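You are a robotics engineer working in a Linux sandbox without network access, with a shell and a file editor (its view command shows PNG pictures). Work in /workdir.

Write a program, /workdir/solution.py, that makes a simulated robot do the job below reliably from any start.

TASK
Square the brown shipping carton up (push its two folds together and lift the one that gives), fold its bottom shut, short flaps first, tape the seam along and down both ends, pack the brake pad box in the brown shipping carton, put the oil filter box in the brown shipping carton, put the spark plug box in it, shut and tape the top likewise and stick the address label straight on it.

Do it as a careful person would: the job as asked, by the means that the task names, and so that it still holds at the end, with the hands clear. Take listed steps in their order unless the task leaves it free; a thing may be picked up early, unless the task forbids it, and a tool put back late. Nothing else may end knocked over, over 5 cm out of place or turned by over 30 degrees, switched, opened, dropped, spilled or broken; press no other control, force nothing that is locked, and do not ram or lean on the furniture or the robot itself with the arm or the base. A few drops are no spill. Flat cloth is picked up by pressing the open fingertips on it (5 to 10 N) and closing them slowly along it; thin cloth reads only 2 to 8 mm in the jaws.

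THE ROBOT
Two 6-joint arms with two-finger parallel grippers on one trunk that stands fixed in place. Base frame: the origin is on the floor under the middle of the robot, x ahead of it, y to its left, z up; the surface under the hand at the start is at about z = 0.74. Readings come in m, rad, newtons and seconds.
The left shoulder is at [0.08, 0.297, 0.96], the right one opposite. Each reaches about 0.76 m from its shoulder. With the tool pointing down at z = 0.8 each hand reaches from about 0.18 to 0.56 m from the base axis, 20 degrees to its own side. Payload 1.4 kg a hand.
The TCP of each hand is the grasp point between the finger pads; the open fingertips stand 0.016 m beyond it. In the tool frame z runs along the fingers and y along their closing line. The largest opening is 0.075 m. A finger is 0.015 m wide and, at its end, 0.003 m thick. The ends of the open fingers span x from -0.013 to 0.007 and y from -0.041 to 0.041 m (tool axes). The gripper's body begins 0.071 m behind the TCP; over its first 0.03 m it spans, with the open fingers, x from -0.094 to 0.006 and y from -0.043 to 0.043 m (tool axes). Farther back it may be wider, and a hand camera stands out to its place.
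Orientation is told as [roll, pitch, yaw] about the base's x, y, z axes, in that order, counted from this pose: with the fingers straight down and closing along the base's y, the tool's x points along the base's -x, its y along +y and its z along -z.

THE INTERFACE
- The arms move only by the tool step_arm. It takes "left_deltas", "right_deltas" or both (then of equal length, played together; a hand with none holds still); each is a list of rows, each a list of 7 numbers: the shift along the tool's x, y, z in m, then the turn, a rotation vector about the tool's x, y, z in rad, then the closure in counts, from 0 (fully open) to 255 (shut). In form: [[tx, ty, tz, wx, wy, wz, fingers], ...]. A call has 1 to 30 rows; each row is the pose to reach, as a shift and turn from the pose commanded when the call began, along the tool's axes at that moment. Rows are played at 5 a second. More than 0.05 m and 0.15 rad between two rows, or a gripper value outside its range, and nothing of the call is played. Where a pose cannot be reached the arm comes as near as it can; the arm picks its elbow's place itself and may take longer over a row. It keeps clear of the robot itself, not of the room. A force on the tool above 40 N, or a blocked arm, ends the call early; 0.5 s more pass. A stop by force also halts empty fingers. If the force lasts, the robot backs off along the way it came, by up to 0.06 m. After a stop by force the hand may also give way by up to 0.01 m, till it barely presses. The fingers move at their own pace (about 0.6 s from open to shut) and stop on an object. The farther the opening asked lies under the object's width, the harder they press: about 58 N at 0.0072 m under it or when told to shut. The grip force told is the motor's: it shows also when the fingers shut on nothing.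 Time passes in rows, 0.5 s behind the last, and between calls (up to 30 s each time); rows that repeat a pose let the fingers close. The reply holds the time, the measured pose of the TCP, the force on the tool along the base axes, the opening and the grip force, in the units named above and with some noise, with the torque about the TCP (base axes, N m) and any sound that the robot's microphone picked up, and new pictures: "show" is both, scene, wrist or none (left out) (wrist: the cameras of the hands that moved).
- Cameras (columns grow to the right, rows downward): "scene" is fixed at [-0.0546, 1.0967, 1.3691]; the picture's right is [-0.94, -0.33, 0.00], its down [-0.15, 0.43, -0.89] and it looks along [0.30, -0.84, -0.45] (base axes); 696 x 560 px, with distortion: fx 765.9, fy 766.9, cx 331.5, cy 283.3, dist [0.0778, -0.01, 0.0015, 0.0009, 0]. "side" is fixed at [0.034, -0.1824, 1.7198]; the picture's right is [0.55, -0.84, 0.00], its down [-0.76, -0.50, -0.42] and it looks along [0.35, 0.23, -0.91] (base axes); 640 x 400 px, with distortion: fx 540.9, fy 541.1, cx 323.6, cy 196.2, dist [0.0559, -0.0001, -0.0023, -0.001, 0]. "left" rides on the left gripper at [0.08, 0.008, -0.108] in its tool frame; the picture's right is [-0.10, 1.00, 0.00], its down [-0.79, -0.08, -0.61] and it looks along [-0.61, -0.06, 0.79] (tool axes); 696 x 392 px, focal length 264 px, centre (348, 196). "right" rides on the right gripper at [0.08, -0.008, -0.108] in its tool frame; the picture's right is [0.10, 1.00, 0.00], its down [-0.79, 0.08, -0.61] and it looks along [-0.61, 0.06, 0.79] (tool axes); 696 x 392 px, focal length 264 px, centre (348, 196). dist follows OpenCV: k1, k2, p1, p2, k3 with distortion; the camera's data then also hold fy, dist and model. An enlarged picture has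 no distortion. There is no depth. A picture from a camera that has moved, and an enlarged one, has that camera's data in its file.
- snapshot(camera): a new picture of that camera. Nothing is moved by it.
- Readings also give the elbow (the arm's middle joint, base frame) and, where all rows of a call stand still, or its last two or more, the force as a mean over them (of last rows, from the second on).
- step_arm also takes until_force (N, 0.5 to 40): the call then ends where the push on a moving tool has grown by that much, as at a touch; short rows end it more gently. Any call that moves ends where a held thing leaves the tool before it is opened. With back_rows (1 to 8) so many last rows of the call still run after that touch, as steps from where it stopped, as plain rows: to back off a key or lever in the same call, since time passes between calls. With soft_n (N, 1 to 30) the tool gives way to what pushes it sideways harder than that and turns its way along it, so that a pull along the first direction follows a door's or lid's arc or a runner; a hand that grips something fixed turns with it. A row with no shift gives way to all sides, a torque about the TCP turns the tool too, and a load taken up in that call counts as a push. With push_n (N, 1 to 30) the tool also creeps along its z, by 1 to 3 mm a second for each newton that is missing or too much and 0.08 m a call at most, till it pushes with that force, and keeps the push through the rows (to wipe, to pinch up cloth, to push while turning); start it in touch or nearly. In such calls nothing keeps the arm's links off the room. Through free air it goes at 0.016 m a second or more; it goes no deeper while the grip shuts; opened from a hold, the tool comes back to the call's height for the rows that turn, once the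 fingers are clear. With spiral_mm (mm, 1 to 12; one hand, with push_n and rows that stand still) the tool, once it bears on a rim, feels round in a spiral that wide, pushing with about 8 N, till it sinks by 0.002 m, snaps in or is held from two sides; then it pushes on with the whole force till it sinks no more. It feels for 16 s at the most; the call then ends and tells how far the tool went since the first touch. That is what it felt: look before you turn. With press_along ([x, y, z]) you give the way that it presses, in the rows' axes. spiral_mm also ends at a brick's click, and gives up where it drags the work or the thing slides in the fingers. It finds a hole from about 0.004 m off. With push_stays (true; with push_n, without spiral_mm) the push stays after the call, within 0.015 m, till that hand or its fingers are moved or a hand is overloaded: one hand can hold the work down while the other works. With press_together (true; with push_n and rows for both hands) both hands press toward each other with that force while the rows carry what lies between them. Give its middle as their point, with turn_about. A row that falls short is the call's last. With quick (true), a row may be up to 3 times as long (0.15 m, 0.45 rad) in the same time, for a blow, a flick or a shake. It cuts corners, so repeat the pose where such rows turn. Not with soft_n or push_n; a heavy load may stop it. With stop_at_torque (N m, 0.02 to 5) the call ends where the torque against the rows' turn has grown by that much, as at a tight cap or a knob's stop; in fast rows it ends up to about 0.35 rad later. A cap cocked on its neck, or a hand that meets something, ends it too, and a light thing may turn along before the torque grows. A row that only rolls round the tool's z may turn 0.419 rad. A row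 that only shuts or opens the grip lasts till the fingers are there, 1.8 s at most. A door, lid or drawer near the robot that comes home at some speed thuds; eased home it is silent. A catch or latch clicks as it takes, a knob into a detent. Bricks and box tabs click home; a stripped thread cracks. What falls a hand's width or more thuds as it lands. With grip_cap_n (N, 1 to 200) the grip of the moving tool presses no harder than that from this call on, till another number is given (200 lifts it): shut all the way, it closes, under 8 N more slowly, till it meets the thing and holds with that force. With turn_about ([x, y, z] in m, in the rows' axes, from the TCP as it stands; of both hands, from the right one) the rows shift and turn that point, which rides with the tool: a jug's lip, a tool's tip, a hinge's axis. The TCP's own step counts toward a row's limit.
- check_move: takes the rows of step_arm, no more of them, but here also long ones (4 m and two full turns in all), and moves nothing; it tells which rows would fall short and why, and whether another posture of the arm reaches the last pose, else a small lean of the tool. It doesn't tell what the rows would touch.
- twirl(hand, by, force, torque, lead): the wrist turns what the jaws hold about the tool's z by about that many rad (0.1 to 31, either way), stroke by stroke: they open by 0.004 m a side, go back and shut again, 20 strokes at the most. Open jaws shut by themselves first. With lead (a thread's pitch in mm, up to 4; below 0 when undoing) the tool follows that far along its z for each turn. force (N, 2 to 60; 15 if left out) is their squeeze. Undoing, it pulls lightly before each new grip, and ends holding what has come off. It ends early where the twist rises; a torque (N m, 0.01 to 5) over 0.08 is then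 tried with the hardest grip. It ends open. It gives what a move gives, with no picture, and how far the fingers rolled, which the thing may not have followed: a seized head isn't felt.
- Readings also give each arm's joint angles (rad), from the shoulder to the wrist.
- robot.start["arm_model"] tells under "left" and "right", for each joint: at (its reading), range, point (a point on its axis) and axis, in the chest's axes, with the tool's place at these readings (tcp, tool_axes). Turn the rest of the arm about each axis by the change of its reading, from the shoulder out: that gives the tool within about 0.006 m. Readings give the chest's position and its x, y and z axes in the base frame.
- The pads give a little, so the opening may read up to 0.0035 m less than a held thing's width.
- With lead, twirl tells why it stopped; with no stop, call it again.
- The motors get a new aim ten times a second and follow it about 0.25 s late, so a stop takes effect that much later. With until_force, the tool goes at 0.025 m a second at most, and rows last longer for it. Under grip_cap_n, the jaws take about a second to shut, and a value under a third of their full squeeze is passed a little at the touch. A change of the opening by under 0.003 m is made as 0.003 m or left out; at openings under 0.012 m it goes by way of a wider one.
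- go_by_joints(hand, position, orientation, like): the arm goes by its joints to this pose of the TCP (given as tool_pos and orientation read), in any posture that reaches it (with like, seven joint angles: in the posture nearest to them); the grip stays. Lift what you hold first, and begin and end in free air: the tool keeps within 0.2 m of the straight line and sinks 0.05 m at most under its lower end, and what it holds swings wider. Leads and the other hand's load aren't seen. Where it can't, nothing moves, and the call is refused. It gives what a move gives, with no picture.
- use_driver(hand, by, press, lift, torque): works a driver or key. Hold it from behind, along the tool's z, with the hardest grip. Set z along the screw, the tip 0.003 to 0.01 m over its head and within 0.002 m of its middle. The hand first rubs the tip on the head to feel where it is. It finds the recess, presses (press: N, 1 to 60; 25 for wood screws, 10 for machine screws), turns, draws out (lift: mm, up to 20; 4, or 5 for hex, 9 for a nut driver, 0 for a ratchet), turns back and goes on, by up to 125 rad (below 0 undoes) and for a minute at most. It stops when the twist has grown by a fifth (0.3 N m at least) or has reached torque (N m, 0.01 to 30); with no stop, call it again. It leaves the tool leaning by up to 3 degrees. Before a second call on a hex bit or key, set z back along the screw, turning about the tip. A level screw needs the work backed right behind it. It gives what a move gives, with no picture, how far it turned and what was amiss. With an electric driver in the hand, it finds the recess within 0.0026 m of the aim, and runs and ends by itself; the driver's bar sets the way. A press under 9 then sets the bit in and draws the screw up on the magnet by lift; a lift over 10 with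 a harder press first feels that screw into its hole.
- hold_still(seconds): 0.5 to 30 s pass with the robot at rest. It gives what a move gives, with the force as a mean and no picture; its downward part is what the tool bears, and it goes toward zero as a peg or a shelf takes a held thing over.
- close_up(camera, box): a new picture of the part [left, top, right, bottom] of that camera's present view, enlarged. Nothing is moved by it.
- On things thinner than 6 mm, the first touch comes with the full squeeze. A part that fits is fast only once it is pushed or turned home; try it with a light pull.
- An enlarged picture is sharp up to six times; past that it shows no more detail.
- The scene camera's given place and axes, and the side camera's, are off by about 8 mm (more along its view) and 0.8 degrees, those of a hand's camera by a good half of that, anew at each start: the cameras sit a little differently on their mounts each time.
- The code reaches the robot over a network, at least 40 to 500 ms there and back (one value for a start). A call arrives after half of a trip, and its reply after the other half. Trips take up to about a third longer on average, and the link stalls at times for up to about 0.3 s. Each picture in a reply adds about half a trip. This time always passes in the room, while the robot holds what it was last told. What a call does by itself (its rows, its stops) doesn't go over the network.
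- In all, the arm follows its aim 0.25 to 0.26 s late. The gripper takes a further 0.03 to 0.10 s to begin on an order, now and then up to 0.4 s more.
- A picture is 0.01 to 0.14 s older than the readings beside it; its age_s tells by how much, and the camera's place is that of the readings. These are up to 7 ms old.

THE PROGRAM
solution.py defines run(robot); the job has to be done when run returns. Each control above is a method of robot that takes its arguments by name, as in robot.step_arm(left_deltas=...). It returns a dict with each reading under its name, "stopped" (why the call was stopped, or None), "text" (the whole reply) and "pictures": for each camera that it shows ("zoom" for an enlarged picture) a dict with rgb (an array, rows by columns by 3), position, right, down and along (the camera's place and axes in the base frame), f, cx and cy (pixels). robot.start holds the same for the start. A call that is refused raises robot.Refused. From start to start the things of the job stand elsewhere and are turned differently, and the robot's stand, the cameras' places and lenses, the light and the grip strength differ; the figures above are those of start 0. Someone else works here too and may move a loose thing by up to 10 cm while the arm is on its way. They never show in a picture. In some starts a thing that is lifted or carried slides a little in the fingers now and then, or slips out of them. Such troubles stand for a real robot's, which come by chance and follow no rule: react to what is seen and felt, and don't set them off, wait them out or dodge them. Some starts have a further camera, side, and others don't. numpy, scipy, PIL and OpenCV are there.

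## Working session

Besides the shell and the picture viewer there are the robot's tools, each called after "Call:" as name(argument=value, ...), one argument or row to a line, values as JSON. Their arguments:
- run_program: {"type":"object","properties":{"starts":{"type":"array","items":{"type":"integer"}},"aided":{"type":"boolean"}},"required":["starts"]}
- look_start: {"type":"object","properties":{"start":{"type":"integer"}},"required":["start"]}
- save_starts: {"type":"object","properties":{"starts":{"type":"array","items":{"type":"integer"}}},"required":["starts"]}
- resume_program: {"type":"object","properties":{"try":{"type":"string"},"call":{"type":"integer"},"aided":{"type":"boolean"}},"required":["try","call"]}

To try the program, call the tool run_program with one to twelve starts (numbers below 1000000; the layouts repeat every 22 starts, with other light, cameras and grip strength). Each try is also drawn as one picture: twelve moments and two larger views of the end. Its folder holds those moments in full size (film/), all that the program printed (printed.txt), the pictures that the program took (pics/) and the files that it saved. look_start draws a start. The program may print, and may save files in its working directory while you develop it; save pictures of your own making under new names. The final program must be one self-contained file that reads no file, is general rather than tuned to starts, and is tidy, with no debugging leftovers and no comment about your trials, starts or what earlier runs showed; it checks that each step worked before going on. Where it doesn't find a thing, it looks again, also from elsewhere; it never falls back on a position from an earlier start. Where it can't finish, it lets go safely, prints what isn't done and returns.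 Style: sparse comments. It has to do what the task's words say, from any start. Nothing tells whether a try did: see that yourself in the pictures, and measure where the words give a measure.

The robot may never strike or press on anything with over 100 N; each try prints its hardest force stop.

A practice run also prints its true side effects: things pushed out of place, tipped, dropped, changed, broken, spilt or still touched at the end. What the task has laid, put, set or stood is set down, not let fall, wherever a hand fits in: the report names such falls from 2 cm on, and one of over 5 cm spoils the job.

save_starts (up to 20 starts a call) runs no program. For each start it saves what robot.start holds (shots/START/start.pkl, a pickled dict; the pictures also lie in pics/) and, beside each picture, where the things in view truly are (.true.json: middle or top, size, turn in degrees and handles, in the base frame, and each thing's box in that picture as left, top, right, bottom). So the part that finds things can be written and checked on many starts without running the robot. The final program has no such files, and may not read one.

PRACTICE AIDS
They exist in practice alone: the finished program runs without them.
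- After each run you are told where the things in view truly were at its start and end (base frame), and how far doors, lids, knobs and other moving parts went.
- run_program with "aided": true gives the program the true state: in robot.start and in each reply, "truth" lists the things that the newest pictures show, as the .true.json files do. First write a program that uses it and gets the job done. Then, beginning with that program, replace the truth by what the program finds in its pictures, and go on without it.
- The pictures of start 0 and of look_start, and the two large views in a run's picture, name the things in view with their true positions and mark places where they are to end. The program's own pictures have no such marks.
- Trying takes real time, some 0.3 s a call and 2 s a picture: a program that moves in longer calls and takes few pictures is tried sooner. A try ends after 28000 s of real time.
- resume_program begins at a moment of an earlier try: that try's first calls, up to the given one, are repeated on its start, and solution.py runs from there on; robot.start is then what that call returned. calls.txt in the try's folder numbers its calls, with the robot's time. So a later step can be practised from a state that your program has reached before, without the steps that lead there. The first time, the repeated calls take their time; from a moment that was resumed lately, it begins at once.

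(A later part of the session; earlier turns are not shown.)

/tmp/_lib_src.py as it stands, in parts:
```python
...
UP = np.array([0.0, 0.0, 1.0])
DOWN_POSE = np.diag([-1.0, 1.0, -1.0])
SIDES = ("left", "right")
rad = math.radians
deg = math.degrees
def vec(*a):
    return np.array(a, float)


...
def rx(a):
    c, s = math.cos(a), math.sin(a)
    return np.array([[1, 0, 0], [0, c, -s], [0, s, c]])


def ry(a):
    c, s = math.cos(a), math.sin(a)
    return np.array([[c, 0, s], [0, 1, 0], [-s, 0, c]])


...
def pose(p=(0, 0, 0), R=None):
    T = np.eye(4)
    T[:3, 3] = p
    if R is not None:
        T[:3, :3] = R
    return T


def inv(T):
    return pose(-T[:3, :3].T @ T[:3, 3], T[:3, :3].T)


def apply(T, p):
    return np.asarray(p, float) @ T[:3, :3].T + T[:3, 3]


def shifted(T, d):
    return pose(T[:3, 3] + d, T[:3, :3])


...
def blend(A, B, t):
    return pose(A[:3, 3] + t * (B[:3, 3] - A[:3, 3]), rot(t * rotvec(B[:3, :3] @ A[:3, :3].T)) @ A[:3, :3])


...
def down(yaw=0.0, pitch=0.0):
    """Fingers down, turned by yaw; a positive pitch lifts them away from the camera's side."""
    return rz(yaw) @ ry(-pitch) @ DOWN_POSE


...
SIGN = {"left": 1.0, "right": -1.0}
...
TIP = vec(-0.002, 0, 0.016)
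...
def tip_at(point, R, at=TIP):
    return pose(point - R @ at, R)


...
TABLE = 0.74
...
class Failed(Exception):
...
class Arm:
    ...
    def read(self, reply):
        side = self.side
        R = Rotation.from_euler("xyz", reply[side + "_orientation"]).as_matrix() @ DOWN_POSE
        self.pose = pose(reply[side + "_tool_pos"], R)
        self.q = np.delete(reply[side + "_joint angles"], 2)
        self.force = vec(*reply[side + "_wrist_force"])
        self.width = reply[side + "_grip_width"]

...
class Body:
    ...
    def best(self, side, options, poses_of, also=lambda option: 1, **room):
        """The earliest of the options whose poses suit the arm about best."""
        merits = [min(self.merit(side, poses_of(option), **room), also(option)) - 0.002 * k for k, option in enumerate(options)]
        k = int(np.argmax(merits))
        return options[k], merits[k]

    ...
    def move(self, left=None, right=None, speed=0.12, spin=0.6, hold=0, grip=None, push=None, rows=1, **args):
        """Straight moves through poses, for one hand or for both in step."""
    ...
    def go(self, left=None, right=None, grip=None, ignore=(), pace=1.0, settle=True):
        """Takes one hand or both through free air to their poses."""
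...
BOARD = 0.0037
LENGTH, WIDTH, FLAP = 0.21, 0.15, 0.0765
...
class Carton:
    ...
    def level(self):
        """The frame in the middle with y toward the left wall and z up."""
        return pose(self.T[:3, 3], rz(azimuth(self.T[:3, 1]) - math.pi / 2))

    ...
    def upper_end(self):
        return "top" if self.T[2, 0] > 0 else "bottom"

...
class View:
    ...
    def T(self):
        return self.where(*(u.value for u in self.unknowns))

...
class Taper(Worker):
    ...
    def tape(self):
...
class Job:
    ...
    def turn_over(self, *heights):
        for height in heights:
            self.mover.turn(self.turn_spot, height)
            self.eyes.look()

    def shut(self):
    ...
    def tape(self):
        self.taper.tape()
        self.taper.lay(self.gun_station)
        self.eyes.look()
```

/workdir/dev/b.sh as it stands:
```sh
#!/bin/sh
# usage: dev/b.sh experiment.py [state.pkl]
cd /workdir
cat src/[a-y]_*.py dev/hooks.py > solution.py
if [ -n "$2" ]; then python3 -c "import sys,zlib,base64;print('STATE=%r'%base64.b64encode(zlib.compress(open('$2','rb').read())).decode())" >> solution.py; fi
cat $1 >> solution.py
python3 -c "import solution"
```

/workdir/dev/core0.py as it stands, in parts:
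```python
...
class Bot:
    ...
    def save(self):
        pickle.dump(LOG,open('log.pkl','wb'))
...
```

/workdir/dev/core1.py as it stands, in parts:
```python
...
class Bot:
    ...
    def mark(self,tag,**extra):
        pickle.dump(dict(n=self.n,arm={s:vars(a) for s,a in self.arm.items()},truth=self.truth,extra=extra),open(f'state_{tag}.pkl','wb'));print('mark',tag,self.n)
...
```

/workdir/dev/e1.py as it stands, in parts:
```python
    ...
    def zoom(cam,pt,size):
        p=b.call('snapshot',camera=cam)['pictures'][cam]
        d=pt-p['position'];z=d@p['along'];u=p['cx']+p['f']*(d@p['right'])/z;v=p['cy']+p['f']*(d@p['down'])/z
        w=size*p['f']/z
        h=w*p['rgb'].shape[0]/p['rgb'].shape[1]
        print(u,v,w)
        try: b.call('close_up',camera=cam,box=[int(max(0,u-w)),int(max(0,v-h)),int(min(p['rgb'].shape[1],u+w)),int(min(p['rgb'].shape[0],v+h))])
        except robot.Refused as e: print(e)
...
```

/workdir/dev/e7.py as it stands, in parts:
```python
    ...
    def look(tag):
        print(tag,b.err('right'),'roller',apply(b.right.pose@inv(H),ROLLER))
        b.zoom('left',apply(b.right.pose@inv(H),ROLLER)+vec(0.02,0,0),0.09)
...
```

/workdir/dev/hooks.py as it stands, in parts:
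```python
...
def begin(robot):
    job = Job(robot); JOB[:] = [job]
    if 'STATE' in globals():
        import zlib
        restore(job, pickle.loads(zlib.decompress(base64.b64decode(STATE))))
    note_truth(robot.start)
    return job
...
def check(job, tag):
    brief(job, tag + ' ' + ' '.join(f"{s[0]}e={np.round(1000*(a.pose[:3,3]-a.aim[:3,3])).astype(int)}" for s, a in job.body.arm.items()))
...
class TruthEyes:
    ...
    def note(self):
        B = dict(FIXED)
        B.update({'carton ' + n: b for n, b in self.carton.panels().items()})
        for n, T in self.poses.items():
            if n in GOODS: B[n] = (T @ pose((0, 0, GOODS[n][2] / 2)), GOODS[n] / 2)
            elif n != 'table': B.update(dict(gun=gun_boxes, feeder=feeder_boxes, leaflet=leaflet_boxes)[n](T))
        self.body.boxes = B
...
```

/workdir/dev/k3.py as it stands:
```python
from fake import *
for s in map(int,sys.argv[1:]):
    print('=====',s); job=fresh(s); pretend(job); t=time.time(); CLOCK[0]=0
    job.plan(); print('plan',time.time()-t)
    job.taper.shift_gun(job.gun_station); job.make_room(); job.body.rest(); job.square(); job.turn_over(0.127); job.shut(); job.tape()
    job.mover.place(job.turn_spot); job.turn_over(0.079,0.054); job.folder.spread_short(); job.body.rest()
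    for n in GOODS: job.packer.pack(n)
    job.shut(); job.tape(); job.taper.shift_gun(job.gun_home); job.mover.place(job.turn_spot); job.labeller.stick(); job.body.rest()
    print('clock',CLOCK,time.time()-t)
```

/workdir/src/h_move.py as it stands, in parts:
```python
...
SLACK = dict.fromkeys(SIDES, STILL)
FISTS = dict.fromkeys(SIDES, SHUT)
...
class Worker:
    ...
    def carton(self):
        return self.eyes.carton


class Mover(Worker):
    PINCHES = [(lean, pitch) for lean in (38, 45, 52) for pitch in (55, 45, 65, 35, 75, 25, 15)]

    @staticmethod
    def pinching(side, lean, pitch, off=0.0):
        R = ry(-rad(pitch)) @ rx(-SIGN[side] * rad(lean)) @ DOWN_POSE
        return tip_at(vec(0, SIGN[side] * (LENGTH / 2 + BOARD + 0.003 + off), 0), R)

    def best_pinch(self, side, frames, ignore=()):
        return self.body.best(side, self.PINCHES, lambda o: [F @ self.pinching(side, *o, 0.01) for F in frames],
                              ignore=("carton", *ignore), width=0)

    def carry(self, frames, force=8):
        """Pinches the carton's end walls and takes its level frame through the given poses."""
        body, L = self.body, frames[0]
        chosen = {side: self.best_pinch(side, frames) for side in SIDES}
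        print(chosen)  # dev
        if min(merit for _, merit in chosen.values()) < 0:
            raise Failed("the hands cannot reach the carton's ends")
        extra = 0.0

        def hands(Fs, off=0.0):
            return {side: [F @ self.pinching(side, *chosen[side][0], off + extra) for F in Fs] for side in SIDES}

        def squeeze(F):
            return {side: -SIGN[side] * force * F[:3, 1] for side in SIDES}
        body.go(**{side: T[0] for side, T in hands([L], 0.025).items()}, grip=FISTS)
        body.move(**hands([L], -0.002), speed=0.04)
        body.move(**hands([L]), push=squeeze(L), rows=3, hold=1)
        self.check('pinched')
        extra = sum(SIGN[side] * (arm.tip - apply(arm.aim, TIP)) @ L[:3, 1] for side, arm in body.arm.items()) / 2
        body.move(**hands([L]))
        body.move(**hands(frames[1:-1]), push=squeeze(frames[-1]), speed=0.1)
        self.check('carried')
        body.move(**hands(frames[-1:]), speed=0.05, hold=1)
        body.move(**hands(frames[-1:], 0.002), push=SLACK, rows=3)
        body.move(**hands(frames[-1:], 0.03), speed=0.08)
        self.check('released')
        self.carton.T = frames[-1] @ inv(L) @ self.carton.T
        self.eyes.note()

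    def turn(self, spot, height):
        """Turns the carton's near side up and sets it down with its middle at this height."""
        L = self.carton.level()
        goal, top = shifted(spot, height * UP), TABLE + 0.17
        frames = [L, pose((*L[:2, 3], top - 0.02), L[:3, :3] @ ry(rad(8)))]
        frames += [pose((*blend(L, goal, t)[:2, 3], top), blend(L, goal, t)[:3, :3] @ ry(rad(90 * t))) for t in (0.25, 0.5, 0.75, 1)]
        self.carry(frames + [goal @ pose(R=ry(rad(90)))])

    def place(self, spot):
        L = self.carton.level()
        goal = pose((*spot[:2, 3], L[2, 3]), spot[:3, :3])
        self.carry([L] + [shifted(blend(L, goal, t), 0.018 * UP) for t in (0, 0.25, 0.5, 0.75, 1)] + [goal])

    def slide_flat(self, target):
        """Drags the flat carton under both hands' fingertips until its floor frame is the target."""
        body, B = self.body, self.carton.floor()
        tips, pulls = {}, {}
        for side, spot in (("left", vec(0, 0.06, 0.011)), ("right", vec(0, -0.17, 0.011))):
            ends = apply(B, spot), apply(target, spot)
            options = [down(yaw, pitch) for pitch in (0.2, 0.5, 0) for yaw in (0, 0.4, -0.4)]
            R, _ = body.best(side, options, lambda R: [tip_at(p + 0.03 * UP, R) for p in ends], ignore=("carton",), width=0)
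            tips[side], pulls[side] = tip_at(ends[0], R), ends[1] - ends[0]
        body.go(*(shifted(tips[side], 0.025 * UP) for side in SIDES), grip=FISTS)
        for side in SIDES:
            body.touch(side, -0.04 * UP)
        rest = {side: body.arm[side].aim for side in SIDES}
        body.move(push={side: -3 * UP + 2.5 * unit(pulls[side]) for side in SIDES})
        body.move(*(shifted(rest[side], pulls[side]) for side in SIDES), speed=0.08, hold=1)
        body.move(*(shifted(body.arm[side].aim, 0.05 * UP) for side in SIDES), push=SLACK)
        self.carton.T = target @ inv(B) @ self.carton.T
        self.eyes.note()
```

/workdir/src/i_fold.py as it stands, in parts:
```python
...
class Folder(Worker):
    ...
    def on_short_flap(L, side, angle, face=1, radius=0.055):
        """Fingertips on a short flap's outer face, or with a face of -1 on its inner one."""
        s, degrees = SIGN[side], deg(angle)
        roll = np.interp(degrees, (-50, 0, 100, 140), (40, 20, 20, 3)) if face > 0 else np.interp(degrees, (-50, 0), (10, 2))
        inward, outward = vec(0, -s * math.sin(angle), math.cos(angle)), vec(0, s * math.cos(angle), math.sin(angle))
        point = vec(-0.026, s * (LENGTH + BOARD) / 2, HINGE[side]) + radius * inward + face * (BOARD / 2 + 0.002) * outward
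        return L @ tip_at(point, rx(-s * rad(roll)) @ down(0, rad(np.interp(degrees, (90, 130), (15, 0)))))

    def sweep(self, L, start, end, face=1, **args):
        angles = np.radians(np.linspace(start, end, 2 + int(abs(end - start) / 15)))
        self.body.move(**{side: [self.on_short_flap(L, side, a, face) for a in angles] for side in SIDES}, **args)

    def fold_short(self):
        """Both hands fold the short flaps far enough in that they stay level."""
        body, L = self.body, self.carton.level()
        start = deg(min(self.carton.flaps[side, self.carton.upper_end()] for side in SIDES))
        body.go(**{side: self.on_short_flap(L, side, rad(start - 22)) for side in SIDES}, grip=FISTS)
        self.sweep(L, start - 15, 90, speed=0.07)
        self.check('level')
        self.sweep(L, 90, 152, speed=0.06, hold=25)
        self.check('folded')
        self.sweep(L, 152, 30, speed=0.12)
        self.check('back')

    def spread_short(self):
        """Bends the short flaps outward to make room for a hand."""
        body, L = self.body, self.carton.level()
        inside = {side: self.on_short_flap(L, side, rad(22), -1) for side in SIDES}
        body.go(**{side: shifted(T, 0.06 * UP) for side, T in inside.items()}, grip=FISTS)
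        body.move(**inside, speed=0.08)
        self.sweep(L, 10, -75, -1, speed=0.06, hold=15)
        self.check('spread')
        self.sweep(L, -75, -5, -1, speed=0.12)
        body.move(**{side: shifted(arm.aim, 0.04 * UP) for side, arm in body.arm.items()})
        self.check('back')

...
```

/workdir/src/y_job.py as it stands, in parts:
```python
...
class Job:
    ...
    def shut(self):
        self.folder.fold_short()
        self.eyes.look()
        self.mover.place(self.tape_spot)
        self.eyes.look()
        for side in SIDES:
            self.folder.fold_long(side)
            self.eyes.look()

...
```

```bash
cd /workdir; python3 - <<'E'
import re
s=open('src/h_move.py').read()
a=s.index('class Mover'); b=s.index('    def slide_flat')
new='''class Mover(Worker):
    PINCHES = [(lean, pitch) for lean in (34, 40) for pitch in (45, 55, 35, 62, 25, 68, 15)]

    @staticmethod
    def pinching(side, lean, pitch, off=0.0):
        R = ry(-rad(pitch)) @ rx(-SIGN[side] * rad(lean)) @ DOWN_POSE
        return tip_at(vec(0, SIGN[side] * (LENGTH / 2 + BOARD + 0.003 + off), 0), R)

    def best_pinch(self, side, frames, ignore=()):
        return self.body.best(side, self.PINCHES, lambda o: [F @ self.pinching(side, *o, 0.01) for F in frames],
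                              ignore=("carton", *ignore), width=0)

    def carry(self, legs, force=6.5):
        """Pinches the carton's end walls and leads its level frame along the legs; tells whether it stayed in the hands."""
        body, L = self.body, self.carton.level()
        chosen = {side: self.best_pinch(side, [L, *itertools.chain(*legs)]) for side in SIDES}
        print(chosen)  # dev
        if min(merit for _, merit in chosen.values()) < 0:
            raise Failed("the hands cannot reach the carton's ends")
        extra = 0.0

        def hands(frames, off=0.0):
            return {side: [F @ self.pinching(side, *chosen[side][0], off + extra) for F in frames] for side in SIDES}

        def squeeze(F):
            return {side: -SIGN[side] * force * F[:3, 1] for side in SIDES}

        def give(F):
            return sum(SIGN[side] * (arm.tip - apply(arm.aim, TIP)) @ F[:3, 1] for side, arm in body.arm.items()) / 2
        body.go(**{side: T[0] for side, T in hands([L], 0.025).items()}, grip=FISTS)
        body.move(**hands([L], -0.002), speed=0.04)
        body.move(**hands([L]), push=squeeze(L), rows=3, hold=1)
        self.check('pinched')
        extra, F = give(L), L
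        body.move(**hands([L]))
        for leg in legs:
            if give(F) < -0.011:
                break
            F = leg[-1]
            body.move(**hands(leg), push=squeeze(F), speed=0.05 if leg is legs[-1] else 0.08, spin=0.5, hold=1)
            self.check(f'carried {give(F):.3f}')
        held = give(F) > -0.011
        body.move(**hands([F], 0.002), push=SLACK, rows=3)
        body.move(**hands([F], 0.03), speed=0.08)
        self.check('released')
        return held

    def turn(self, spot, height):
        """Turns the carton's near side up; what the wrists cannot turn of that is done by tipping it on its far edge."""
        L = self.carton.level()
        depth = L[2, 3] - TABLE
        goal = spot @ pose(height * UP, ry(math.pi / 2))

        def tipped(angle):
            return spot @ pose((depth, 0, 0), ry(angle)) @ pose((-height, 0, depth)) @ pose((0, 0, 0))

        def legs(most):
            def frame(angle, lift):
                edge = blend(L @ pose((height, 0, -depth)), spot @ pose((-depth, 0, 0)), min(1.0, angle / most))
                return edge @ pose(ry(angle) @ vec(-height, 0, depth) + lift * UP, ry(min(angle, most)))
            air = [frame(a, 0.014) for a in np.linspace(0, most, 9)]
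            return [air[:3], air[3:6], air[6:], [frame(a, -0.002) for a in np.linspace(most, math.pi / 2, 4)]]

        def merit(most):
            return min(self.best_pinch(side, [L, *itertools.chain(*legs(most))])[1] for side in SIDES)
        least = math.atan2(height, depth) + rad(12)
        most = max(np.arange(math.pi / 2, least, -0.08), key=lambda most: min(0.4, merit(most)) + 0.5 * most)
        print('turn by', deg(most), merit(most))  # dev
        if self.carry(legs(most)):
            self.carton.T = goal @ inv(L) @ self.carton.T
            self.eyes.note()

    def place(self, spot):
        L = self.carton.level()
        goal = pose((*spot[:2, 3], L[2, 3]), spot[:3, :3])
        air = [shifted(blend(L, goal, t), 0.014 * UP) for t in np.linspace(0, 1, 5)]
        if self.carry([air[:3], air[3:], [shifted(goal, -0.002 * UP)]]):
            self.carton.T = goal @ inv(L) @ self.carton.T
            self.eyes.note()

'''
new=new.replace('''        def tipped(angle):
            return spot @ pose((depth, 0, 0), ry(angle)) @ pose((-height, 0, depth)) @ pose((0, 0, 0))

''','')
open('src/h_move.py','w').write(s[:a]+new+s[b:])
E
cat > dev/y4.py <<'E'
def run(robot):
    job = begin(robot); body = job.body
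    try:
        job.eyes.look()
        for _ in range(3):
            if abs(job.eyes.carton.T[2, 0]) < 0.5: job.turn_over(0.127)
        job.mark('turned')
        job.shut(); job.mark('shut')
        job.tape(); job.mark('taped')
        L = job.eyes.carton.level()
        zoom(job, 'scene', apply(L, (0, 0.05, 0.03)), 0.16)
        body.go(right=pose(apply(L, (-0.12, -0.26, 0.1)), down(rad(55 + 55), 0.2))); job.eyes.look('right')
    finally: save()
E
cd dev; time python3 k3.py 13 2>&1 | tail -40; cd ..; sh dev/b.sh dev/y4.py runs/039_start13/state_square.pkl
```

```text
width 0.022
set down [ 0.      0.     -0.0018]
oil filter box 0.6 left [0.34 0.37 0.74]
width 0.022
set down [ 0.      0.     -0.0018]
spark plug box 0.599 left [0.58 0.25 0.74]
width 0.022
set down [ 0.      0.     -0.0018]
turn by 85.41633763895341 0.5127338536992546
{'left': ((40, 62), np.float64(0.5127338536992546)), 'right': ((40, 62), np.float64(0.6860655090807279))}
{'left': ((34, 25), 0.992), 'right': ((34, 45), 1.0)}
left [-0.4686 -0.604  -0.6447] 0.962 [ 0.866  0.    -0.5  ] 0.998
right [ 0.5736  0.     -0.8192] 1.0 [-0.4686 -0.604  -0.6447] 0.962
width 0.0
anchor 0.996 [-0.7647 -0.4415 -0.4695]
{'left': ((34, 25), 0.992), 'right': ((34, 45), 1.0)}
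turn by 90.0 0.596528868492679
{'left': ((40, 62), np.float64(0.596528868492679)), 'right': ((40, 62), np.float64(0.698768161274097))}
turn by 90.0 0.5289596845064642
{'left': ((40, 62), np.float64(0.5289596845064642)), 'right': ((40, 55), np.float64(0.6565618139496006))}
brake pad box 1.0
width 0.022
set down [ 0.      0.     -0.0018]
oil filter box 1.0
width 0.022
set down [ 0.      0.     -0.0018]
spark plug box 0.8295842040153095
width 0.022
set down [ 0.      0.     -0.0018]
{'left': ((34, 15), 0.988), 'right': ((34, 45), 1.0)}
left [-0.4686 -0.604  -0.6447] 0.962 [ 0.8192  0.     -0.5736] 0.99
right [ 0.5736  0.     -0.8192] 1.0 [-0.4686 -0.604  -0.6447] 0.962
width 0.0
anchor 1.0 [-0.7647 -0.4415 -0.4695]
shift gun 0.996
width 0.0
{'left': ((34, 15), 0.988), 'right': ((34, 45), 1.0)}
label 46.0 0.996 38.0 1.0
press 1.0
clock [801.1999999999996] 8.269446849822998
real	0m8.855s
user	0m8.327s
sys	0m0.391s
```

Call:
resume_program(
  try="runs/039_start13",
  call=93,
  aided=true,
)

```text
start 13: the program ran to its end; ended at 434 s after 140 calls; force stops 0; side effects: none; picture: runs/042_start13/film.png
truly, at the start (base frame, m): brown shipping carton middle [0.36, -0.004, 0.742], turned -79.0 degrees; brake pad box middle [0.609, 0.14, 0.754], turned 154.0 degrees; brown shipping carton inside top [0.316, -0.013, 0.818], turned -79.0 degrees; oil filter box middle [0.461, 0.182, 0.761], turned 164.0 degrees; spark plug box middle [0.383, 0.281, 0.752], turned 52.0 degrees; address label middle [0.421, -0.406, 0.815], turned -84.0 degrees; brown shipping carton back bottom flap middle [0.3, -0.168, 0.751], turned to 0.0 degrees (shut 90.0, open 0.0); brown shipping carton back wall middle [0.387, -0.152, 0.751], turned to 178.0 degrees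 (shut 90.0, open 0.0); brown shipping carton right bottom flap middle [0.31, -0.197, 0.744], turned to -0.0 degrees (shut 90.0, open 0.0); brown shipping carton right wall middle [0.393, -0.181, 0.744], turned to 2.0 degrees (shut 90.0, open 0.0); brown shipping carton front bottom flap middle [0.272, -0.021, 0.742], turned to 0.0 degrees (shut 90.0, open 0.0); brown shipping carton left bottom flap middle [0.271, 0.009, 0.748], turned to 0.0 degrees (shut 90.0, open 0.0); brown shipping carton left wall middle [0.354, 0.025, 0.748], turned to 2.0 degrees (shut 90.0, open 0.0); brown shipping carton back top flap middle [0.475, -0.135, 0.751], turned to 0.0 degrees (shut 90.0, open 0.0); brown shipping carton left top flap middle [0.437, 0.041, 0.748], turned to 0.0 degrees (shut 90.0, open 0.0); brown shipping carton right top flap middle [0.477, -0.165, 0.744], turned to -0.0 degrees (shut 90.0, open 0.0)
truly, at the end (base frame, m): brown shipping carton middle [0.245, 0.11, 0.866], turned -116.0 degrees; brake pad box middle [0.484, 0.371, 0.754], turned -91.0 degrees; brown shipping carton inside top [0.314, 0.076, 0.911], turned -116.0 degrees; oil filter box middle [0.34, 0.366, 0.761], turned -91.0 degrees; spark plug box middle [0.542, 0.223, 0.752], turned -57.0 degrees; address label middle [0.421, -0.406, 0.815], turned -84.0 degrees; brown shipping carton right wall middle [0.266, -0.023, 0.866], turned to 87.4 degrees (shut 90.0, open 0.0); brown shipping carton right bottom flap middle [0.284, 0.011, 0.918], turned to 82.4 degrees (shut 90.0, open 0.0); brown shipping carton left bottom flap middle [0.345, 0.144, 0.937], turned to 50.6 degrees (shut 90.0, open 0.0); brown shipping carton left wall middle [0.359, 0.17, 0.866], turned to 87.4 degrees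 (shut 90.0, open 0.0); brown shipping carton front bottom flap middle [0.244, 0.11, 0.955], turned to -1.6 degrees (shut 90.0, open 0.0); brown shipping carton right top flap middle [0.266, -0.022, 0.781], turned to 1.4 degrees (shut 90.0, open 0.0); brown shipping carton left top flap middle [0.359, 0.169, 0.781], turned to 0.9 degrees (shut 90.0, open 0.0); brown shipping carton back bottom flap middle [0.381, 0.037, 0.955], turned to -0.8 degrees (shut 90.0, open 0.0); brown shipping carton front top flap middle [0.245, 0.11, 0.778], turned to 0.4 degrees (shut 90.0, open 0.0); brown shipping carton back wall middle [0.38, 0.037, 0.866], turned to 92.6 degrees (shut 90.0, open 0.0)
truly, parts that move: brown shipping carton back bottom flap turns from 90 (shut) to 0 (open) degrees: 0 at the start, -1.5 to 16.2 on the way, -0.8 at the end; brown shipping carton back wall turns from 90 (shut) to 0 (open) degrees: 178 at the start, 45 to 178 on the way, 92.6 at the end; brown shipping carton right bottom flap turns from 90 (shut) to 0 (open) degrees: -0 at the start, -0 to 139.3 on the way, 82.4 at the end; brown shipping carton right wall turns from 90 (shut) to 0 (open) degrees: 2 at the start, 2 to 135 on the way, 87.4 at the end; brown shipping carton front bottom flap turns from 90 (shut) to 0 (open) degrees: 0 at the start, -1.8 to 16.5 on the way, -1.6 at the end; brown shipping carton left bottom flap turns from 90 (shut) to 0 (open) degrees: 0 at the start, 0 to 137.8 on the way, 50.6 at the end; brown shipping carton left wall turns from 90 (shut) to 0 (open) degrees: 2 at the start, 2 to 135 on the way, 87.4 at the end; brown shipping carton back top flap turns from 90 (shut) to 0 (open) degrees: 0 at the start, -2.1 to 18.7 on the way, 7 at the end
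=103 c=[419 -33 866] yaw=58 turn=91 tilt=-0 FL=[-3  4 23] FR=[ 4  1 -2]
  msg 190 right hand out of reach, approached as far as the arm can: row 5 (row 5: the arm would meet the other arm; short by 0.005 m and 0.0 rad)
#190 -0.01 0.012 read=[-25   7 -51] true=[-25   5 -50]: th=89 fb=3 bt=15 bb=16 lb=83 rb=104 c=[420 -32 865] yaw=58 turn=91 tilt=0 FL=[-1  3 22] FR=[-2 -6 -3]
  msg 191 left hand out of reach, approached as far as the arm can: row 1 (row 1: the arm would meet the other arm; short by 0.044 m and 0.105 rad)
#197 0.02 0.012 read=[-93  22 -55] true=[-29  24 -63]: th=89 bt=13 lb=77 rb=106 c=[444  54 866] yaw=31 turn=90 tilt=-0 FL=[1 0 2] FR=[ 5  4 -1]
#198 0.05 0.012 read=[-87   7 -53] true=[-23  11 -60]: th=89 bt=13 lb=77 rb=105 c=[414  78 866] yaw=29 turn=90 tilt=-0 FL=[2 0 1] FR=[ 4  4 -1]
#199 0.08 0.012 read=[-80  -7 -49] true=[-16   0 -55]: th=89 bt=13 lb=76 rb=104 c=[380  99 866] yaw=27 turn=90 tilt=0 FL=[1 0 2] FR=[1 0 0]
#200 0.096 0.012 read=[-74 -13 -42] true=[ -8  -7 -46]: th=89 bt=13 lb=73 rb=100 c=[360 106 866] yaw=25 turn=90 tilt=0 FL=[1 0 2] FR=[1 0 0]
anchor -0.11154735595658408 [-0.8695 -0.1533 -0.4695]
MARK anchored 207 t 379.6
#208 0.105 0.012 read=[ 18 -23 -40] true=[ 64 -20 -41]: th=87 bt=7 lb=35 rb=82 c=[306  44 899] yaw=-55 turn=84 tilt=-17 FL=[0 0 1] FR=[ 1  3 -4]
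#209 0.124 0.008 read=[ 17  -6 -21] true=[ 63  -2 -19]: th=87 bt=7 lb=37 rb=82 c=[307  34 889] yaw=-54 turn=90 tilt=-14 FL=[2 0 2] FR=[ 3  5 -2]
#210 0.121 -0.008 read=[ -6 -38 -29] true=[ 38 -35 -30]: th=87 bt=7 lb=40 rb=82 c=[302  33 883] yaw=-56 turn=91 tilt=-11 FL=[-1  0  1] FR=[ 0  5 -3]
#211 0.121 -0.028 read=[ -8 -56 -47] true=[ 39 -54 -47]: th=87 bt=7 lb=36 rb=82 c=[303  34 884] yaw=-55 turn=91 tilt=-11 FL=[2 0 1] FR=[-2 -1  1]
#212 0.121 -0.047 read=[ 10 -52 -47] true=[ 56 -50 -42]: th=87 bt=7 lb=31 rb=82 c=[305  38 888] yaw=-56 turn=90 tilt=-13 FL=[2 1 1] FR=[-4 -3  5]
#213 0.135 -0.047 read=[ 13 -19 -59] true=[ 50 -21 -58]: th=88 bt=7 lb=36 rb=82 c=[296  41 884] yaw=-54 turn=87 tilt=-8 FL=[-3  2  2] FR=[ 1  3 -3]
#214 0.16 -0.02 read=[ 11   9 -28] true=[ 47   9 -29]: th=87 bt=7 lb=39 rb=82 c=[292  42 876] yaw=-56 turn=89 tilt=-5 FL=[-1  1  1] FR=[ 0 -2 -8]
#215 0.19 0.02 read=[ 6 41 11] true=[44 44 11]: th=87 bt=7 lb=50 rb=82 c=[290  45 877] yaw=-55 turn=88 tilt=-4 FL=[-5  2  1] FR=[ 0  0 -8]
#216 0.21 0.04 read=[ 1 56 29] true=[37 58 28]: th=87 bt=7 lb=50 rb=82 c=[289  48 880] yaw=-55 turn=85 tilt=-4 FL=[-6  2  2] FR=[-1  0 -8]
MARK taped 228 t 422.5
```

```bash
cd /workdir; head -75 runs/042_start13/printed.txt | cut -c1-220
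```

```text
turn by 85.41633763895341 0.4840450026355668
{'left': ((40, 62), np.float64(0.6802148513409789)), 'right': ((40, 55), np.float64(0.4840450026355668))}
#100 pinched le=[ 2 -6  3] re=[-3  6 -3]: th=88  c=[381   2 819] yaw=-3 turn=-0 tilt=0 FL=[0 4 2] FR=[-2 -3  0]
#102 carried -0.000 le=[7 0 3] re=[-3  1 -2]: th=91  c=[370   7 873] yaw=-3 turn=20 tilt=1 FL=[-1  4 -5] FR=[-2 -5 -3]
#103 carried 0.000 le=[ 5  1 -4] re=[-4  1 -5]: th=92  c=[370  13 899] yaw=-3 turn=52 tilt=2 FL=[-5  5 -1] FR=[-6 -6 -2]
#104 carried 0.001 le=[ 4  1 -8] re=[-3  0 -4]: th=92  c=[376  21 881] yaw=-4 turn=84 tilt=2 FL=[-6  5 -1] FR=[-7 -5  0]
#105 carried 0.000 le=[ 4  2 -4] re=[-8  2  7]: th=94  c=[384  22 866] yaw=-6 turn=90 tilt=0 FL=[-7  5  0] FR=[-8 -6  2]
#107 released le=[ 4  0 -1] re=[-1  1  2]: th=94  c=[384  22 866] yaw=-5 turn=90 tilt=-0 FL=[-7 -2  0] FR=[0 0 1]
MARK turned 108 t 198.6
#110 level le=[ 3 13  3] re=[  0 -12   1]: th=90 lb=95 rb=88 c=[385  26 866] yaw=-5 turn=90 tilt=-0 FL=[0 4 7] FR=[ 1 -4  7]
#112 folded le=[  3 -10  10] re=[ 5 11  6]: th=90 lb=138 rb=139 c=[385  26 866] yaw=-5 turn=90 tilt=0 FL=[ 0 -3  4] FR=[3 4 2]
#113 back le=[ 0 -1  0] re=[-2  1 -4]: th=88 lb=82 rb=83 c=[382  26 866] yaw=-4 turn=90 tilt=0 FL=[ 0  0 -2] FR=[ 0  1 -2]
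{'left': ((34, 25), 0.992), 'right': ((34, 45), 1.0)}
#118 pinched le=[-1 -6  0] re=[1 5 0]: th=88 lb=82 rb=83 c=[382  27 867] yaw=-4 turn=90 tilt=-0 FL=[0 4 2] FR=[ 0 -3  0]
#120 carried -0.001 le=[-1 -1 -1] re=[ 1  2 -4]: th=87 lb=82 rb=83 c=[411   1 876] yaw=22 turn=90 tilt=-0 FL=[ 3  4 -1] FR=[-4 -5  0]
#121 carried -0.001 le=[-1 -2 -3] re=[ 1  2 -4]: th=87 lb=82 rb=83 c=[442 -27 875] yaw=47 turn=89 tilt=-0 FL=[-7  9 -1] FR=[-4 -3  0]
#122 carried -0.001 le=[ 1 -1  4] re=[1 2 2]: th=88 lb=82 rb=83 c=[443 -27 866] yaw=46 turn=90 tilt=-0 FL=[-6  5  7] FR=[ 3 -4  3]
#124 released le=[1 0 0] re=[ 6  0 -1]: th=88 lb=82 rb=83 c=[443 -27 866] yaw=46 turn=90 tilt=-0 FL=[ 3 -2  0] FR=[-10   0   0]
left [-0.4686 -0.604  -0.6447] 0.962 [ 0.866  0.    -0.5  ] 0.998
#129 fold 21 f=6.5 r=0.056 give=0.004 le=[ 0  7 -7] re=[4 2 1]: th=88 bb=10 lb=82 rb=83 c=[443 -26 866] yaw=47 turn=90 tilt=0 FL=[11  5  4] FR=[-8 -7  0]
#130 fold 25 f=9.0 r=0.054 give=0.002 le=[12 17  0] re=[ 3  0 -3]: th=89 bb=13 lb=82 rb=83 c=[443 -27 866] yaw=46 turn=90 tilt=0 FL=[9 6 7] FR=[-6 -7 -1]
#131 fold 28 f=11.7 r=0.050 give=0.002 le=[14 18 -1] re=[ 3  0 -3]: th=89 bb=13 lb=82 rb=83 c=[442 -27 866] yaw=46 turn=90 tilt=-0 FL=[10  8  8] FR=[-8 -8  0]
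#132 fold 32 f=14.0 r=0.045 give=0.002 le=[16 19 -5] re=[ 3  0 -3]: th=89 bb=14 lb=82 rb=83 c=[442 -28 866] yaw=46 turn=90 tilt=-0 FL=[ 8 10  7] FR=[-8 -8  0]
#133 fold 35 f=14.0 r=0.042 give=0.002 le=[17 21 -4] re=[ 3  0 -3]: th=89 bb=14 lb=82 rb=83 c=[442 -28 866] yaw=46 turn=90 tilt=-0 FL=[11 10 10] FR=[-10  -9   0]
#134 fold 37 f=14.0 r=0.039 give=0.002 le=[19 22 -5] re=[ 3  0 -3]: th=89 bb=14 lb=82 rb=83 c=[442 -28 866] yaw=46 turn=90 tilt=-0 FL=[11  9 12] FR=[-9 -9 -1]
#135 fold 38 f=14.0 r=0.034 give=0.002 le=[21 24 -7] re=[ 3  0 -3]: th=89 bb=11 lb=82 rb=83 c=[442 -28 866] yaw=46 turn=90 tilt=-0 FL=[ 9  9 10] FR=[-8 -9  0]
#136 fold 38 f=14.0 r=0.034 give=0.002 le=[21 25 -6] re=[ 3  0 -3]: th=89 bb=11 lb=82 rb=83 c=[442 -28 866] yaw=46 turn=90 tilt=-0 FL=[ 9  9 11] FR=[-9 -9 -1]
#137 fold 38 f=14.0 r=0.034 give=0.002 le=[21 25 -6] re=[ 3  0 -3]: th=89 bb=11 lb=82 rb=83 c=[442 -28 866] yaw=46 turn=90 tilt=-0 FL=[ 9 10 10] FR=[-10  -9   0]
#138 fold 38 f=14.0 r=0.034 give=0.002 le=[21 25 -6] re=[ 3  0 -3]: th=89 bb=11 lb=82 rb=83 c=[442 -28 866] yaw=46 turn=90 tilt=-0 FL=[ 9 10 10] FR=[-9 -8  0]
#139 fold 38 f=14.0 r=0.034 give=0.002 le=[21 25 -6] re=[ 3  0 -3]: th=89 bb=11 lb=82 rb=83 c=[442 -28 866] yaw=46 turn=90 tilt=-0 FL=[ 8 10 10] FR=[-10  -9  -1]
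#140 fold 38 f=14.0 r=0.034 give=0.002 le=[21 25 -6] re=[ 3  0 -3]: th=89 bb=11 lb=82 rb=83 c=[442 -28 866] yaw=46 turn=90 tilt=-0 FL=[ 8  9 10] FR=[-9 -8  0]
#142 back le=[2 1 0] re=[-2 -1 -2]: th=88 lb=81 rb=82 c=[439 -53 866] yaw=42 turn=90 tilt=-0 FL=[-7  1 -2] FR=[4 2 0]
right [ 0.5736  0.     -0.8192] 1.0 [-0.4686 -0.604  -0.6447] 0.962
#147 fold 29 f=5.2 r=0.060 give=0.006 le=[-6 -2 -8] re=[ 4 -2 -6]: th=89 fb=10 bb=6 lb=82 rb=82 c=[444 -57 878] yaw=47 turn=99 tilt=0 FL=[8 3 0] FR=[-8 -9  0]
#148 fold 38 f=6.8 r=0.028 give=-0.007 le=[ 2  8 -9] re=[-13 -19 -19]: th=88 fb=7 bt=6 bb=8 lb=81 rb=82 c=[453 -48 876] yaw=48 turn=99 tilt=0 FL=[9 3 0] FR=[-9 -9  0]
#149 fold 53 f=7.4 r=0.019 give=-0.008 le=[ 3  8 -9] re=[-18 -22 -20]: th=89 fb=10 bt=9 bb=7 lb=82 rb=82 c=[455 -47 874] yaw=48 turn=98 tilt=-0 FL=[8 4 0] FR=[-4 -7  7]
#150 fold 144 f=3.0 r=0.007 give=-0.012 le=[  6  10 -10] re=[-24 -24 -22]: th=90 fb=16 bt=17 lb=82 rb=82 c=[457 -43 865] yaw=44 turn=92 tilt=0 FL=[ 4  3 -2] FR=[-5 -5 10]
#152 back le=[2 3 0] re=[3 3 4]: th=88 fb=4 bt=7 lb=82 rb=82 c=[464 -40 866] yaw=46 turn=90 tilt=-0 FL=[-9  2 -1] FR=[4 2 2]
MARK shut 153 t 280.9
#161 held le=[ 5 11 12] re=[-3  1  3]: th=91 fb=3 bt=13 bb=15 lb=84 rb=82 c=[421 -35 866] yaw=58 turn=91 tilt=-0 FL=[-1  3 22] FR=[ 0  0 -2]
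width 0.0217
MARK ready 180 t 333.1
#181 -0.119 -0.047 read=[   2 -122  -51] true=[   2 -122  -51]: th=91 fb=3 bt=13 bb=16 lb=84 rb=82 c=[421 -35 866] yaw=58 turn=91 tilt=-0 FL=[-1  3 23] FR=[ 8  0 -2]
#182 -0.119 -0.047 read=[   2 -112  -51] true=[   1 -120  -52]: th=89 fb=3 bt=13 bb=16 lb=83 rb=82 c=[419 -33 866] yaw=58 turn=91 tilt=-0 FL=[-4  6 22] FR=[10 -1 -4]
#183 -0.119 -0.02 read=[   1 -113  -22] true=[   0 -119  -23]: th=89 fb=3 bt=13 bb=16 lb=83 rb=82 c=[419 -33 866] yaw=58 turn=91 tilt=-0 FL=[-5  5 22] FR=[ 3 -2 -8]
#184 -0.119 -0.002 read=[   2 -114    0] true=[   1 -116    0]: th=89 fb=3 bt=13 bb=16 lb=83 rb=82 c=[419 -33 866] yaw=58 turn=91 tilt=-0 FL=[-2  3 23] FR=[ 2  0 -7]
#185 -0.117 0.016 read=[  -1 -103   12] true=[  -1 -103   12]: th=89 fb=3 bt=13 bb=16 lb=83 rb=82 c=[419 -33 866] yaw=58 turn=91 tilt=0 FL=[-1  3 23] FR=[ 2  0 -7]
#186 -0.1 0.015 read=[ -1 -92  11] true=[ -3 -92  11]: th=89 fb=3 bt=13 bb=16 lb=83 rb=82 c=[419 -33 865] yaw=58 turn=91 tilt=-0 FL=[-2  4 24] FR=[ 6  1 -2]
#187 -0.097 0.012 read=[ -3 -92   8] true=[ -3 -94  10]: th=89 fb=3 bt=13 bb=16 lb=83 rb=91 c=[419 -33 865] yaw=58 turn=91 tilt=-0 FL=[-1  4 22] FR=[6 0 3]
#188 -0.07 0.012 read=[-23 -36 -30] true=[-21 -36 -30]: th=89 fb=3 bt=13 bb=16 lb=83 rb=123 c=[419 -33 866] yaw=58 turn=91 tilt=-0 FL=[-3  4 23] FR=[6 3 0]
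#189 -0.04 0.012 read=[-27   2 -49] true=[-27   1 -49]: th=89 fb=3 bt=13 bb=16 lb=83 rb=103 c=[419 -33 866] yaw=58 turn=91 tilt=-0 FL=[-3  4 23] FR=[ 4  1 -2]
  msg 190 right hand out of reach, approached as far as the arm can: row 5 (row 5: the arm would meet the other arm; short by 0.005 m and 0.0 rad)
#190 -0.01 0.012 read=[-25   7 -51] true=[-25   5 -50]: th=89 fb=3 bt=15 bb=16 lb=83 rb=104 c=[420 -32 865] yaw=58 turn=91 tilt=0 FL=[-1  3 22] FR=[-2 -6 -3]
  msg 191 left hand out of reach, approached as far as the arm can: row 1 (row 1: the arm would meet the other arm; short by 0.044 m and 0.105 rad)
#197 0.02 0.012 read=[-93  22 -55] true=[-29  24 -63]: th=89 bt=13 lb=77 rb=106 c=[444  54 866] yaw=31 turn=90 tilt=-0 FL=[1 0 2] FR=[ 5  4 -1]
#198 0.05 0.012 read=[-87   7 -53] true=[-23  11 -60]: th=89 bt=13 lb=77 rb=105 c=[414  78 866] yaw=29 turn=90 tilt=-0 FL=[2 0 1] FR=[ 4  4 -1]
#199 0.08 0.012 read=[-80  -7 -49] true=[-16   0 -55]: th=89 bt=13 lb=76 rb=104 c=[380  99 866] yaw=27 turn=90 tilt=0 FL=[1 0 2] FR=[1 0 0]
#200 0.096 0.012 read=[-74 -13 -42] true=[ -8  -7 -46]: th=89 bt=13 lb=73 rb=100 c=[360 106 866] yaw=25 turn=90 tilt=0 FL=[1 0 2] FR=[1 0 0]
anchor -0.11154735595658408 [-0.8695 -0.1533 -0.4695]
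MARK anchored 207 t 379.6
#208 0.105 0.012 read=[ 18 -23 -40] true=[ 64 -20 -41]: th=87 bt=7 lb=35 rb=82 c=[306  44 899] yaw=-55 turn=84 tilt=-17 FL=[0 0 1] FR=[ 1  3 -4]
#209 0.124 0.008 read=[ 17  -6 -21] true=[ 63  -2 -19]: th=87 bt=7 lb=37 rb=82 c=[307  34 889] yaw=-54 turn=90 tilt=-14 FL=[2 0 2] FR=[ 3  5 -2]
#210 0.121 -0.008 read=[ -6 -38 -29] true=[ 38 -35 -30]: th=87 bt=7 lb=40 rb=82 c=[302  33 883] yaw=-56 turn=91 tilt=-11 FL=[-1  0  1] FR=[ 0  5 -3]
#211 0.121 -0.028 read=[ -8 -56 -47] true=[ 39 -54 -47]: th=87 bt=7 lb=36 rb=82 c=[303  34 884] yaw=-55 turn=91 tilt=-11 FL=[2 0 1] FR=[-2 -1  1]
#212 0.121 -0.047 read=[ 10 -52 -47] true=[ 56 -50 -42]: th=87 bt=7 lb=31 rb=82 c=[305  38 888] yaw=-56 turn=90 tilt=-13 FL=[2 1 1] FR=[-4 -3  5]
#213 0.135 -0.047 read=[ 13 -19 -59] true=[ 50 -21 -58]: th=88 bt=7 lb=36 rb=82 c=[296  41 884] yaw=-54 turn=87 tilt=-8 FL=[-3  2  2] FR=[ 1  3 -3]
#214 0.16 -0.02 read=[ 11   9 -28] true=[ 47   9 -29]: th=87 bt=7 lb=39 rb=82 c=[292  42 876] yaw=-56 turn=89 tilt=-5 FL=[-1  1  1] FR=[ 0 -2 -8]
#215 0.19 0.02 read=[ 6 41 11] true=[44 44 11]: th=87 bt=7 lb=50 rb=82 c=[290  45 877] yaw=-55 turn=88 tilt=-4 FL=[-5  2  1] FR=[ 0  0 -8]
#216 0.21 0.04 read=[ 1 56 29] true=[37 58 28]: th=87 bt=7 lb=50 rb=82 c=[289  48 880] yaw=-55 turn=85 tilt=-4 FL=[-6  2  2] FR=[-1  0 -8]
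MARK taped 228 t 422.5
```

View /workdir/runs/042_start13/film.png

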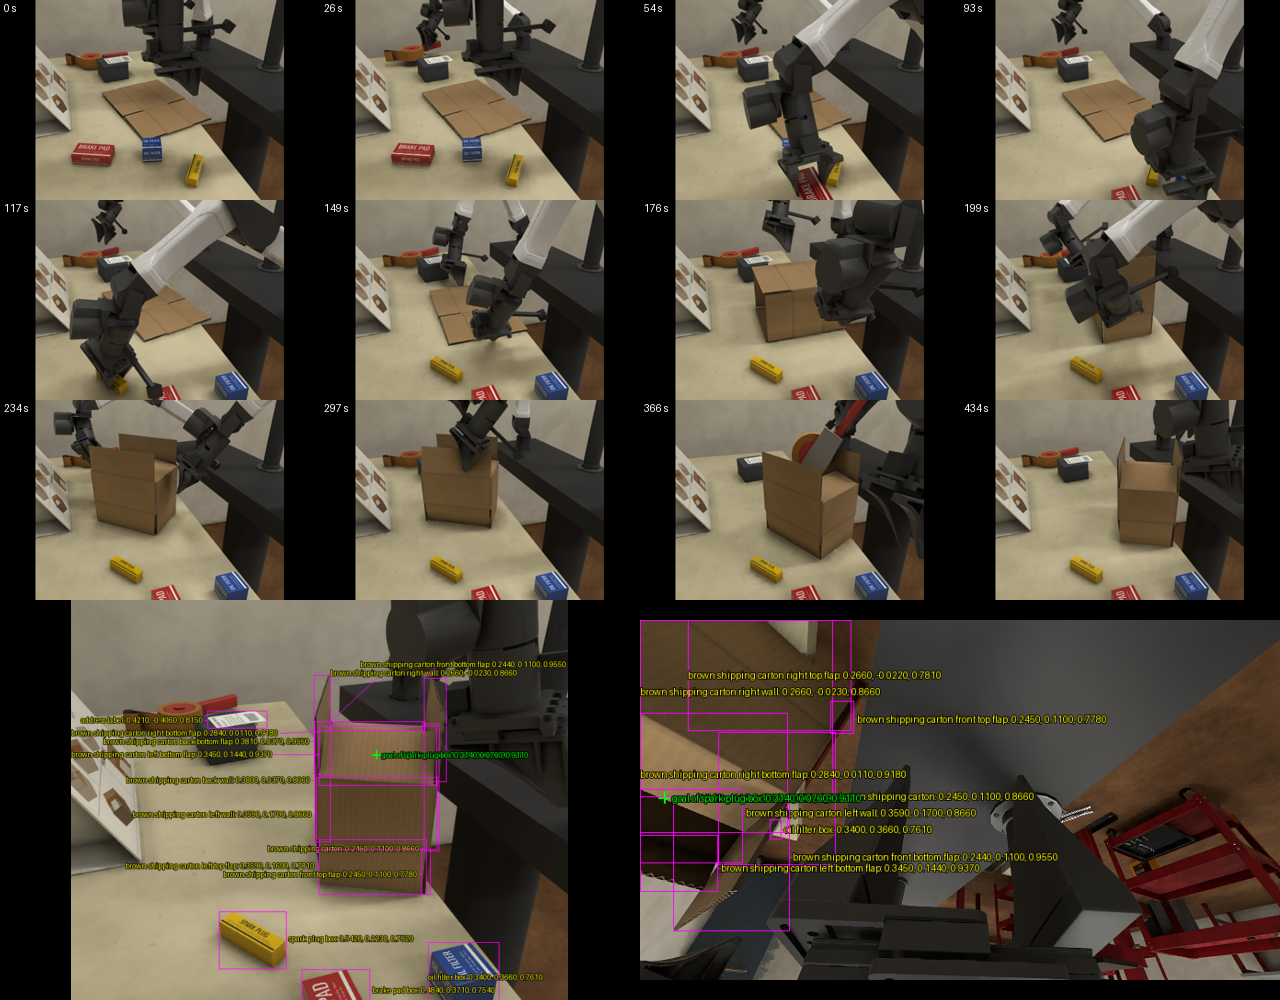

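```bash
cd /workdir; python3 - <<'E'
s=open('src/i_fold.py').read()
a=s.index('    def fold_short'); b=s.index('    def spread_short')
new='''    def fold_short(self, deepest):
        """Both hands fold the short flaps in, past level by as much as they will spring back."""
        body, L = self.body, self.carton.level()
        start = min(deg(min(self.carton.flaps[side, self.carton.upper_end()] for side in SIDES)), 80)
        body.go(**{side: self.on_short_flap(L, side, rad(start - 22)) for side in SIDES}, grip=FISTS)
        self.sweep(L, start - 15, 90, speed=0.07)
        self.sweep(L, 90, deepest, speed=0.06)
        force = 2.5
        for _ in range(4):
            inward = {side: -L[:3, :3] @ vec(0, SIGN[side] * math.cos(rad(deepest)), math.sin(rad(deepest))) for side in SIDES}
            body.move(push={side: force * inward[side] for side in SIDES}, hold=4)
            short = np.mean([(apply(arm.aim, TIP) - arm.tip) @ inward[side] for side, arm in body.arm.items()])
            force = np.clip(force + 250 * short, 0, 9)
            self.check(f'folded {short:.4f} {force:.1f}')
        self.sweep(L, deepest, 120, speed=0.1, push=SLACK)
        self.sweep(L, 120, 30, speed=0.12)
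        self.check('back')

'''
open('src/i_fold.py','w').write(s[:a]+new+s[b:])
s=open('src/y_job.py').read()
s=s.replace('''        self.folder.fold_short()
        self.eyes.look()
''','''        deepest = 149
        for _ in range(4):
            self.folder.fold_short(deepest)
            self.eyes.look()
            carton = self.eyes.carton
            lacking = 91 - deg(min(carton.flaps[side, carton.upper_end()] for side in SIDES))
            if lacking < 3.5:
                break
            deepest = min(deepest + lacking, 162)
        self.mark('short')
''')
open('src/y_job.py','w').write(s)
E
cat > dev/y4.py <<'E'
def run(robot):
    job = begin(robot); body = job.body
    try:
        job.eyes.look()
        job.shut(); job.mark('shut')
        c = job.eyes.carton
        if min(c.flaps[w, 'bottom'] for w in ('front', 'back')) < 0.5: return
        job.tape(); job.mark('taped')
        L = job.eyes.carton.level()
        zoom(job, 'scene', apply(L, (0, 0.05, 0.03)), 0.16)
        body.go(right=pose(apply(L, (-0.12, -0.26, 0.1)), down(rad(55 + 55), 0.2))); job.eyes.look('right')
    finally: save()
E
sh dev/b.sh dev/y4.py runs/042_start13/state_turned.pkl; tail -3 runs/042_start13/calls.txt
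```

```text
231 432.2 s step_arm
232 433.4 s step_arm
233 433.6 s snapshot
```

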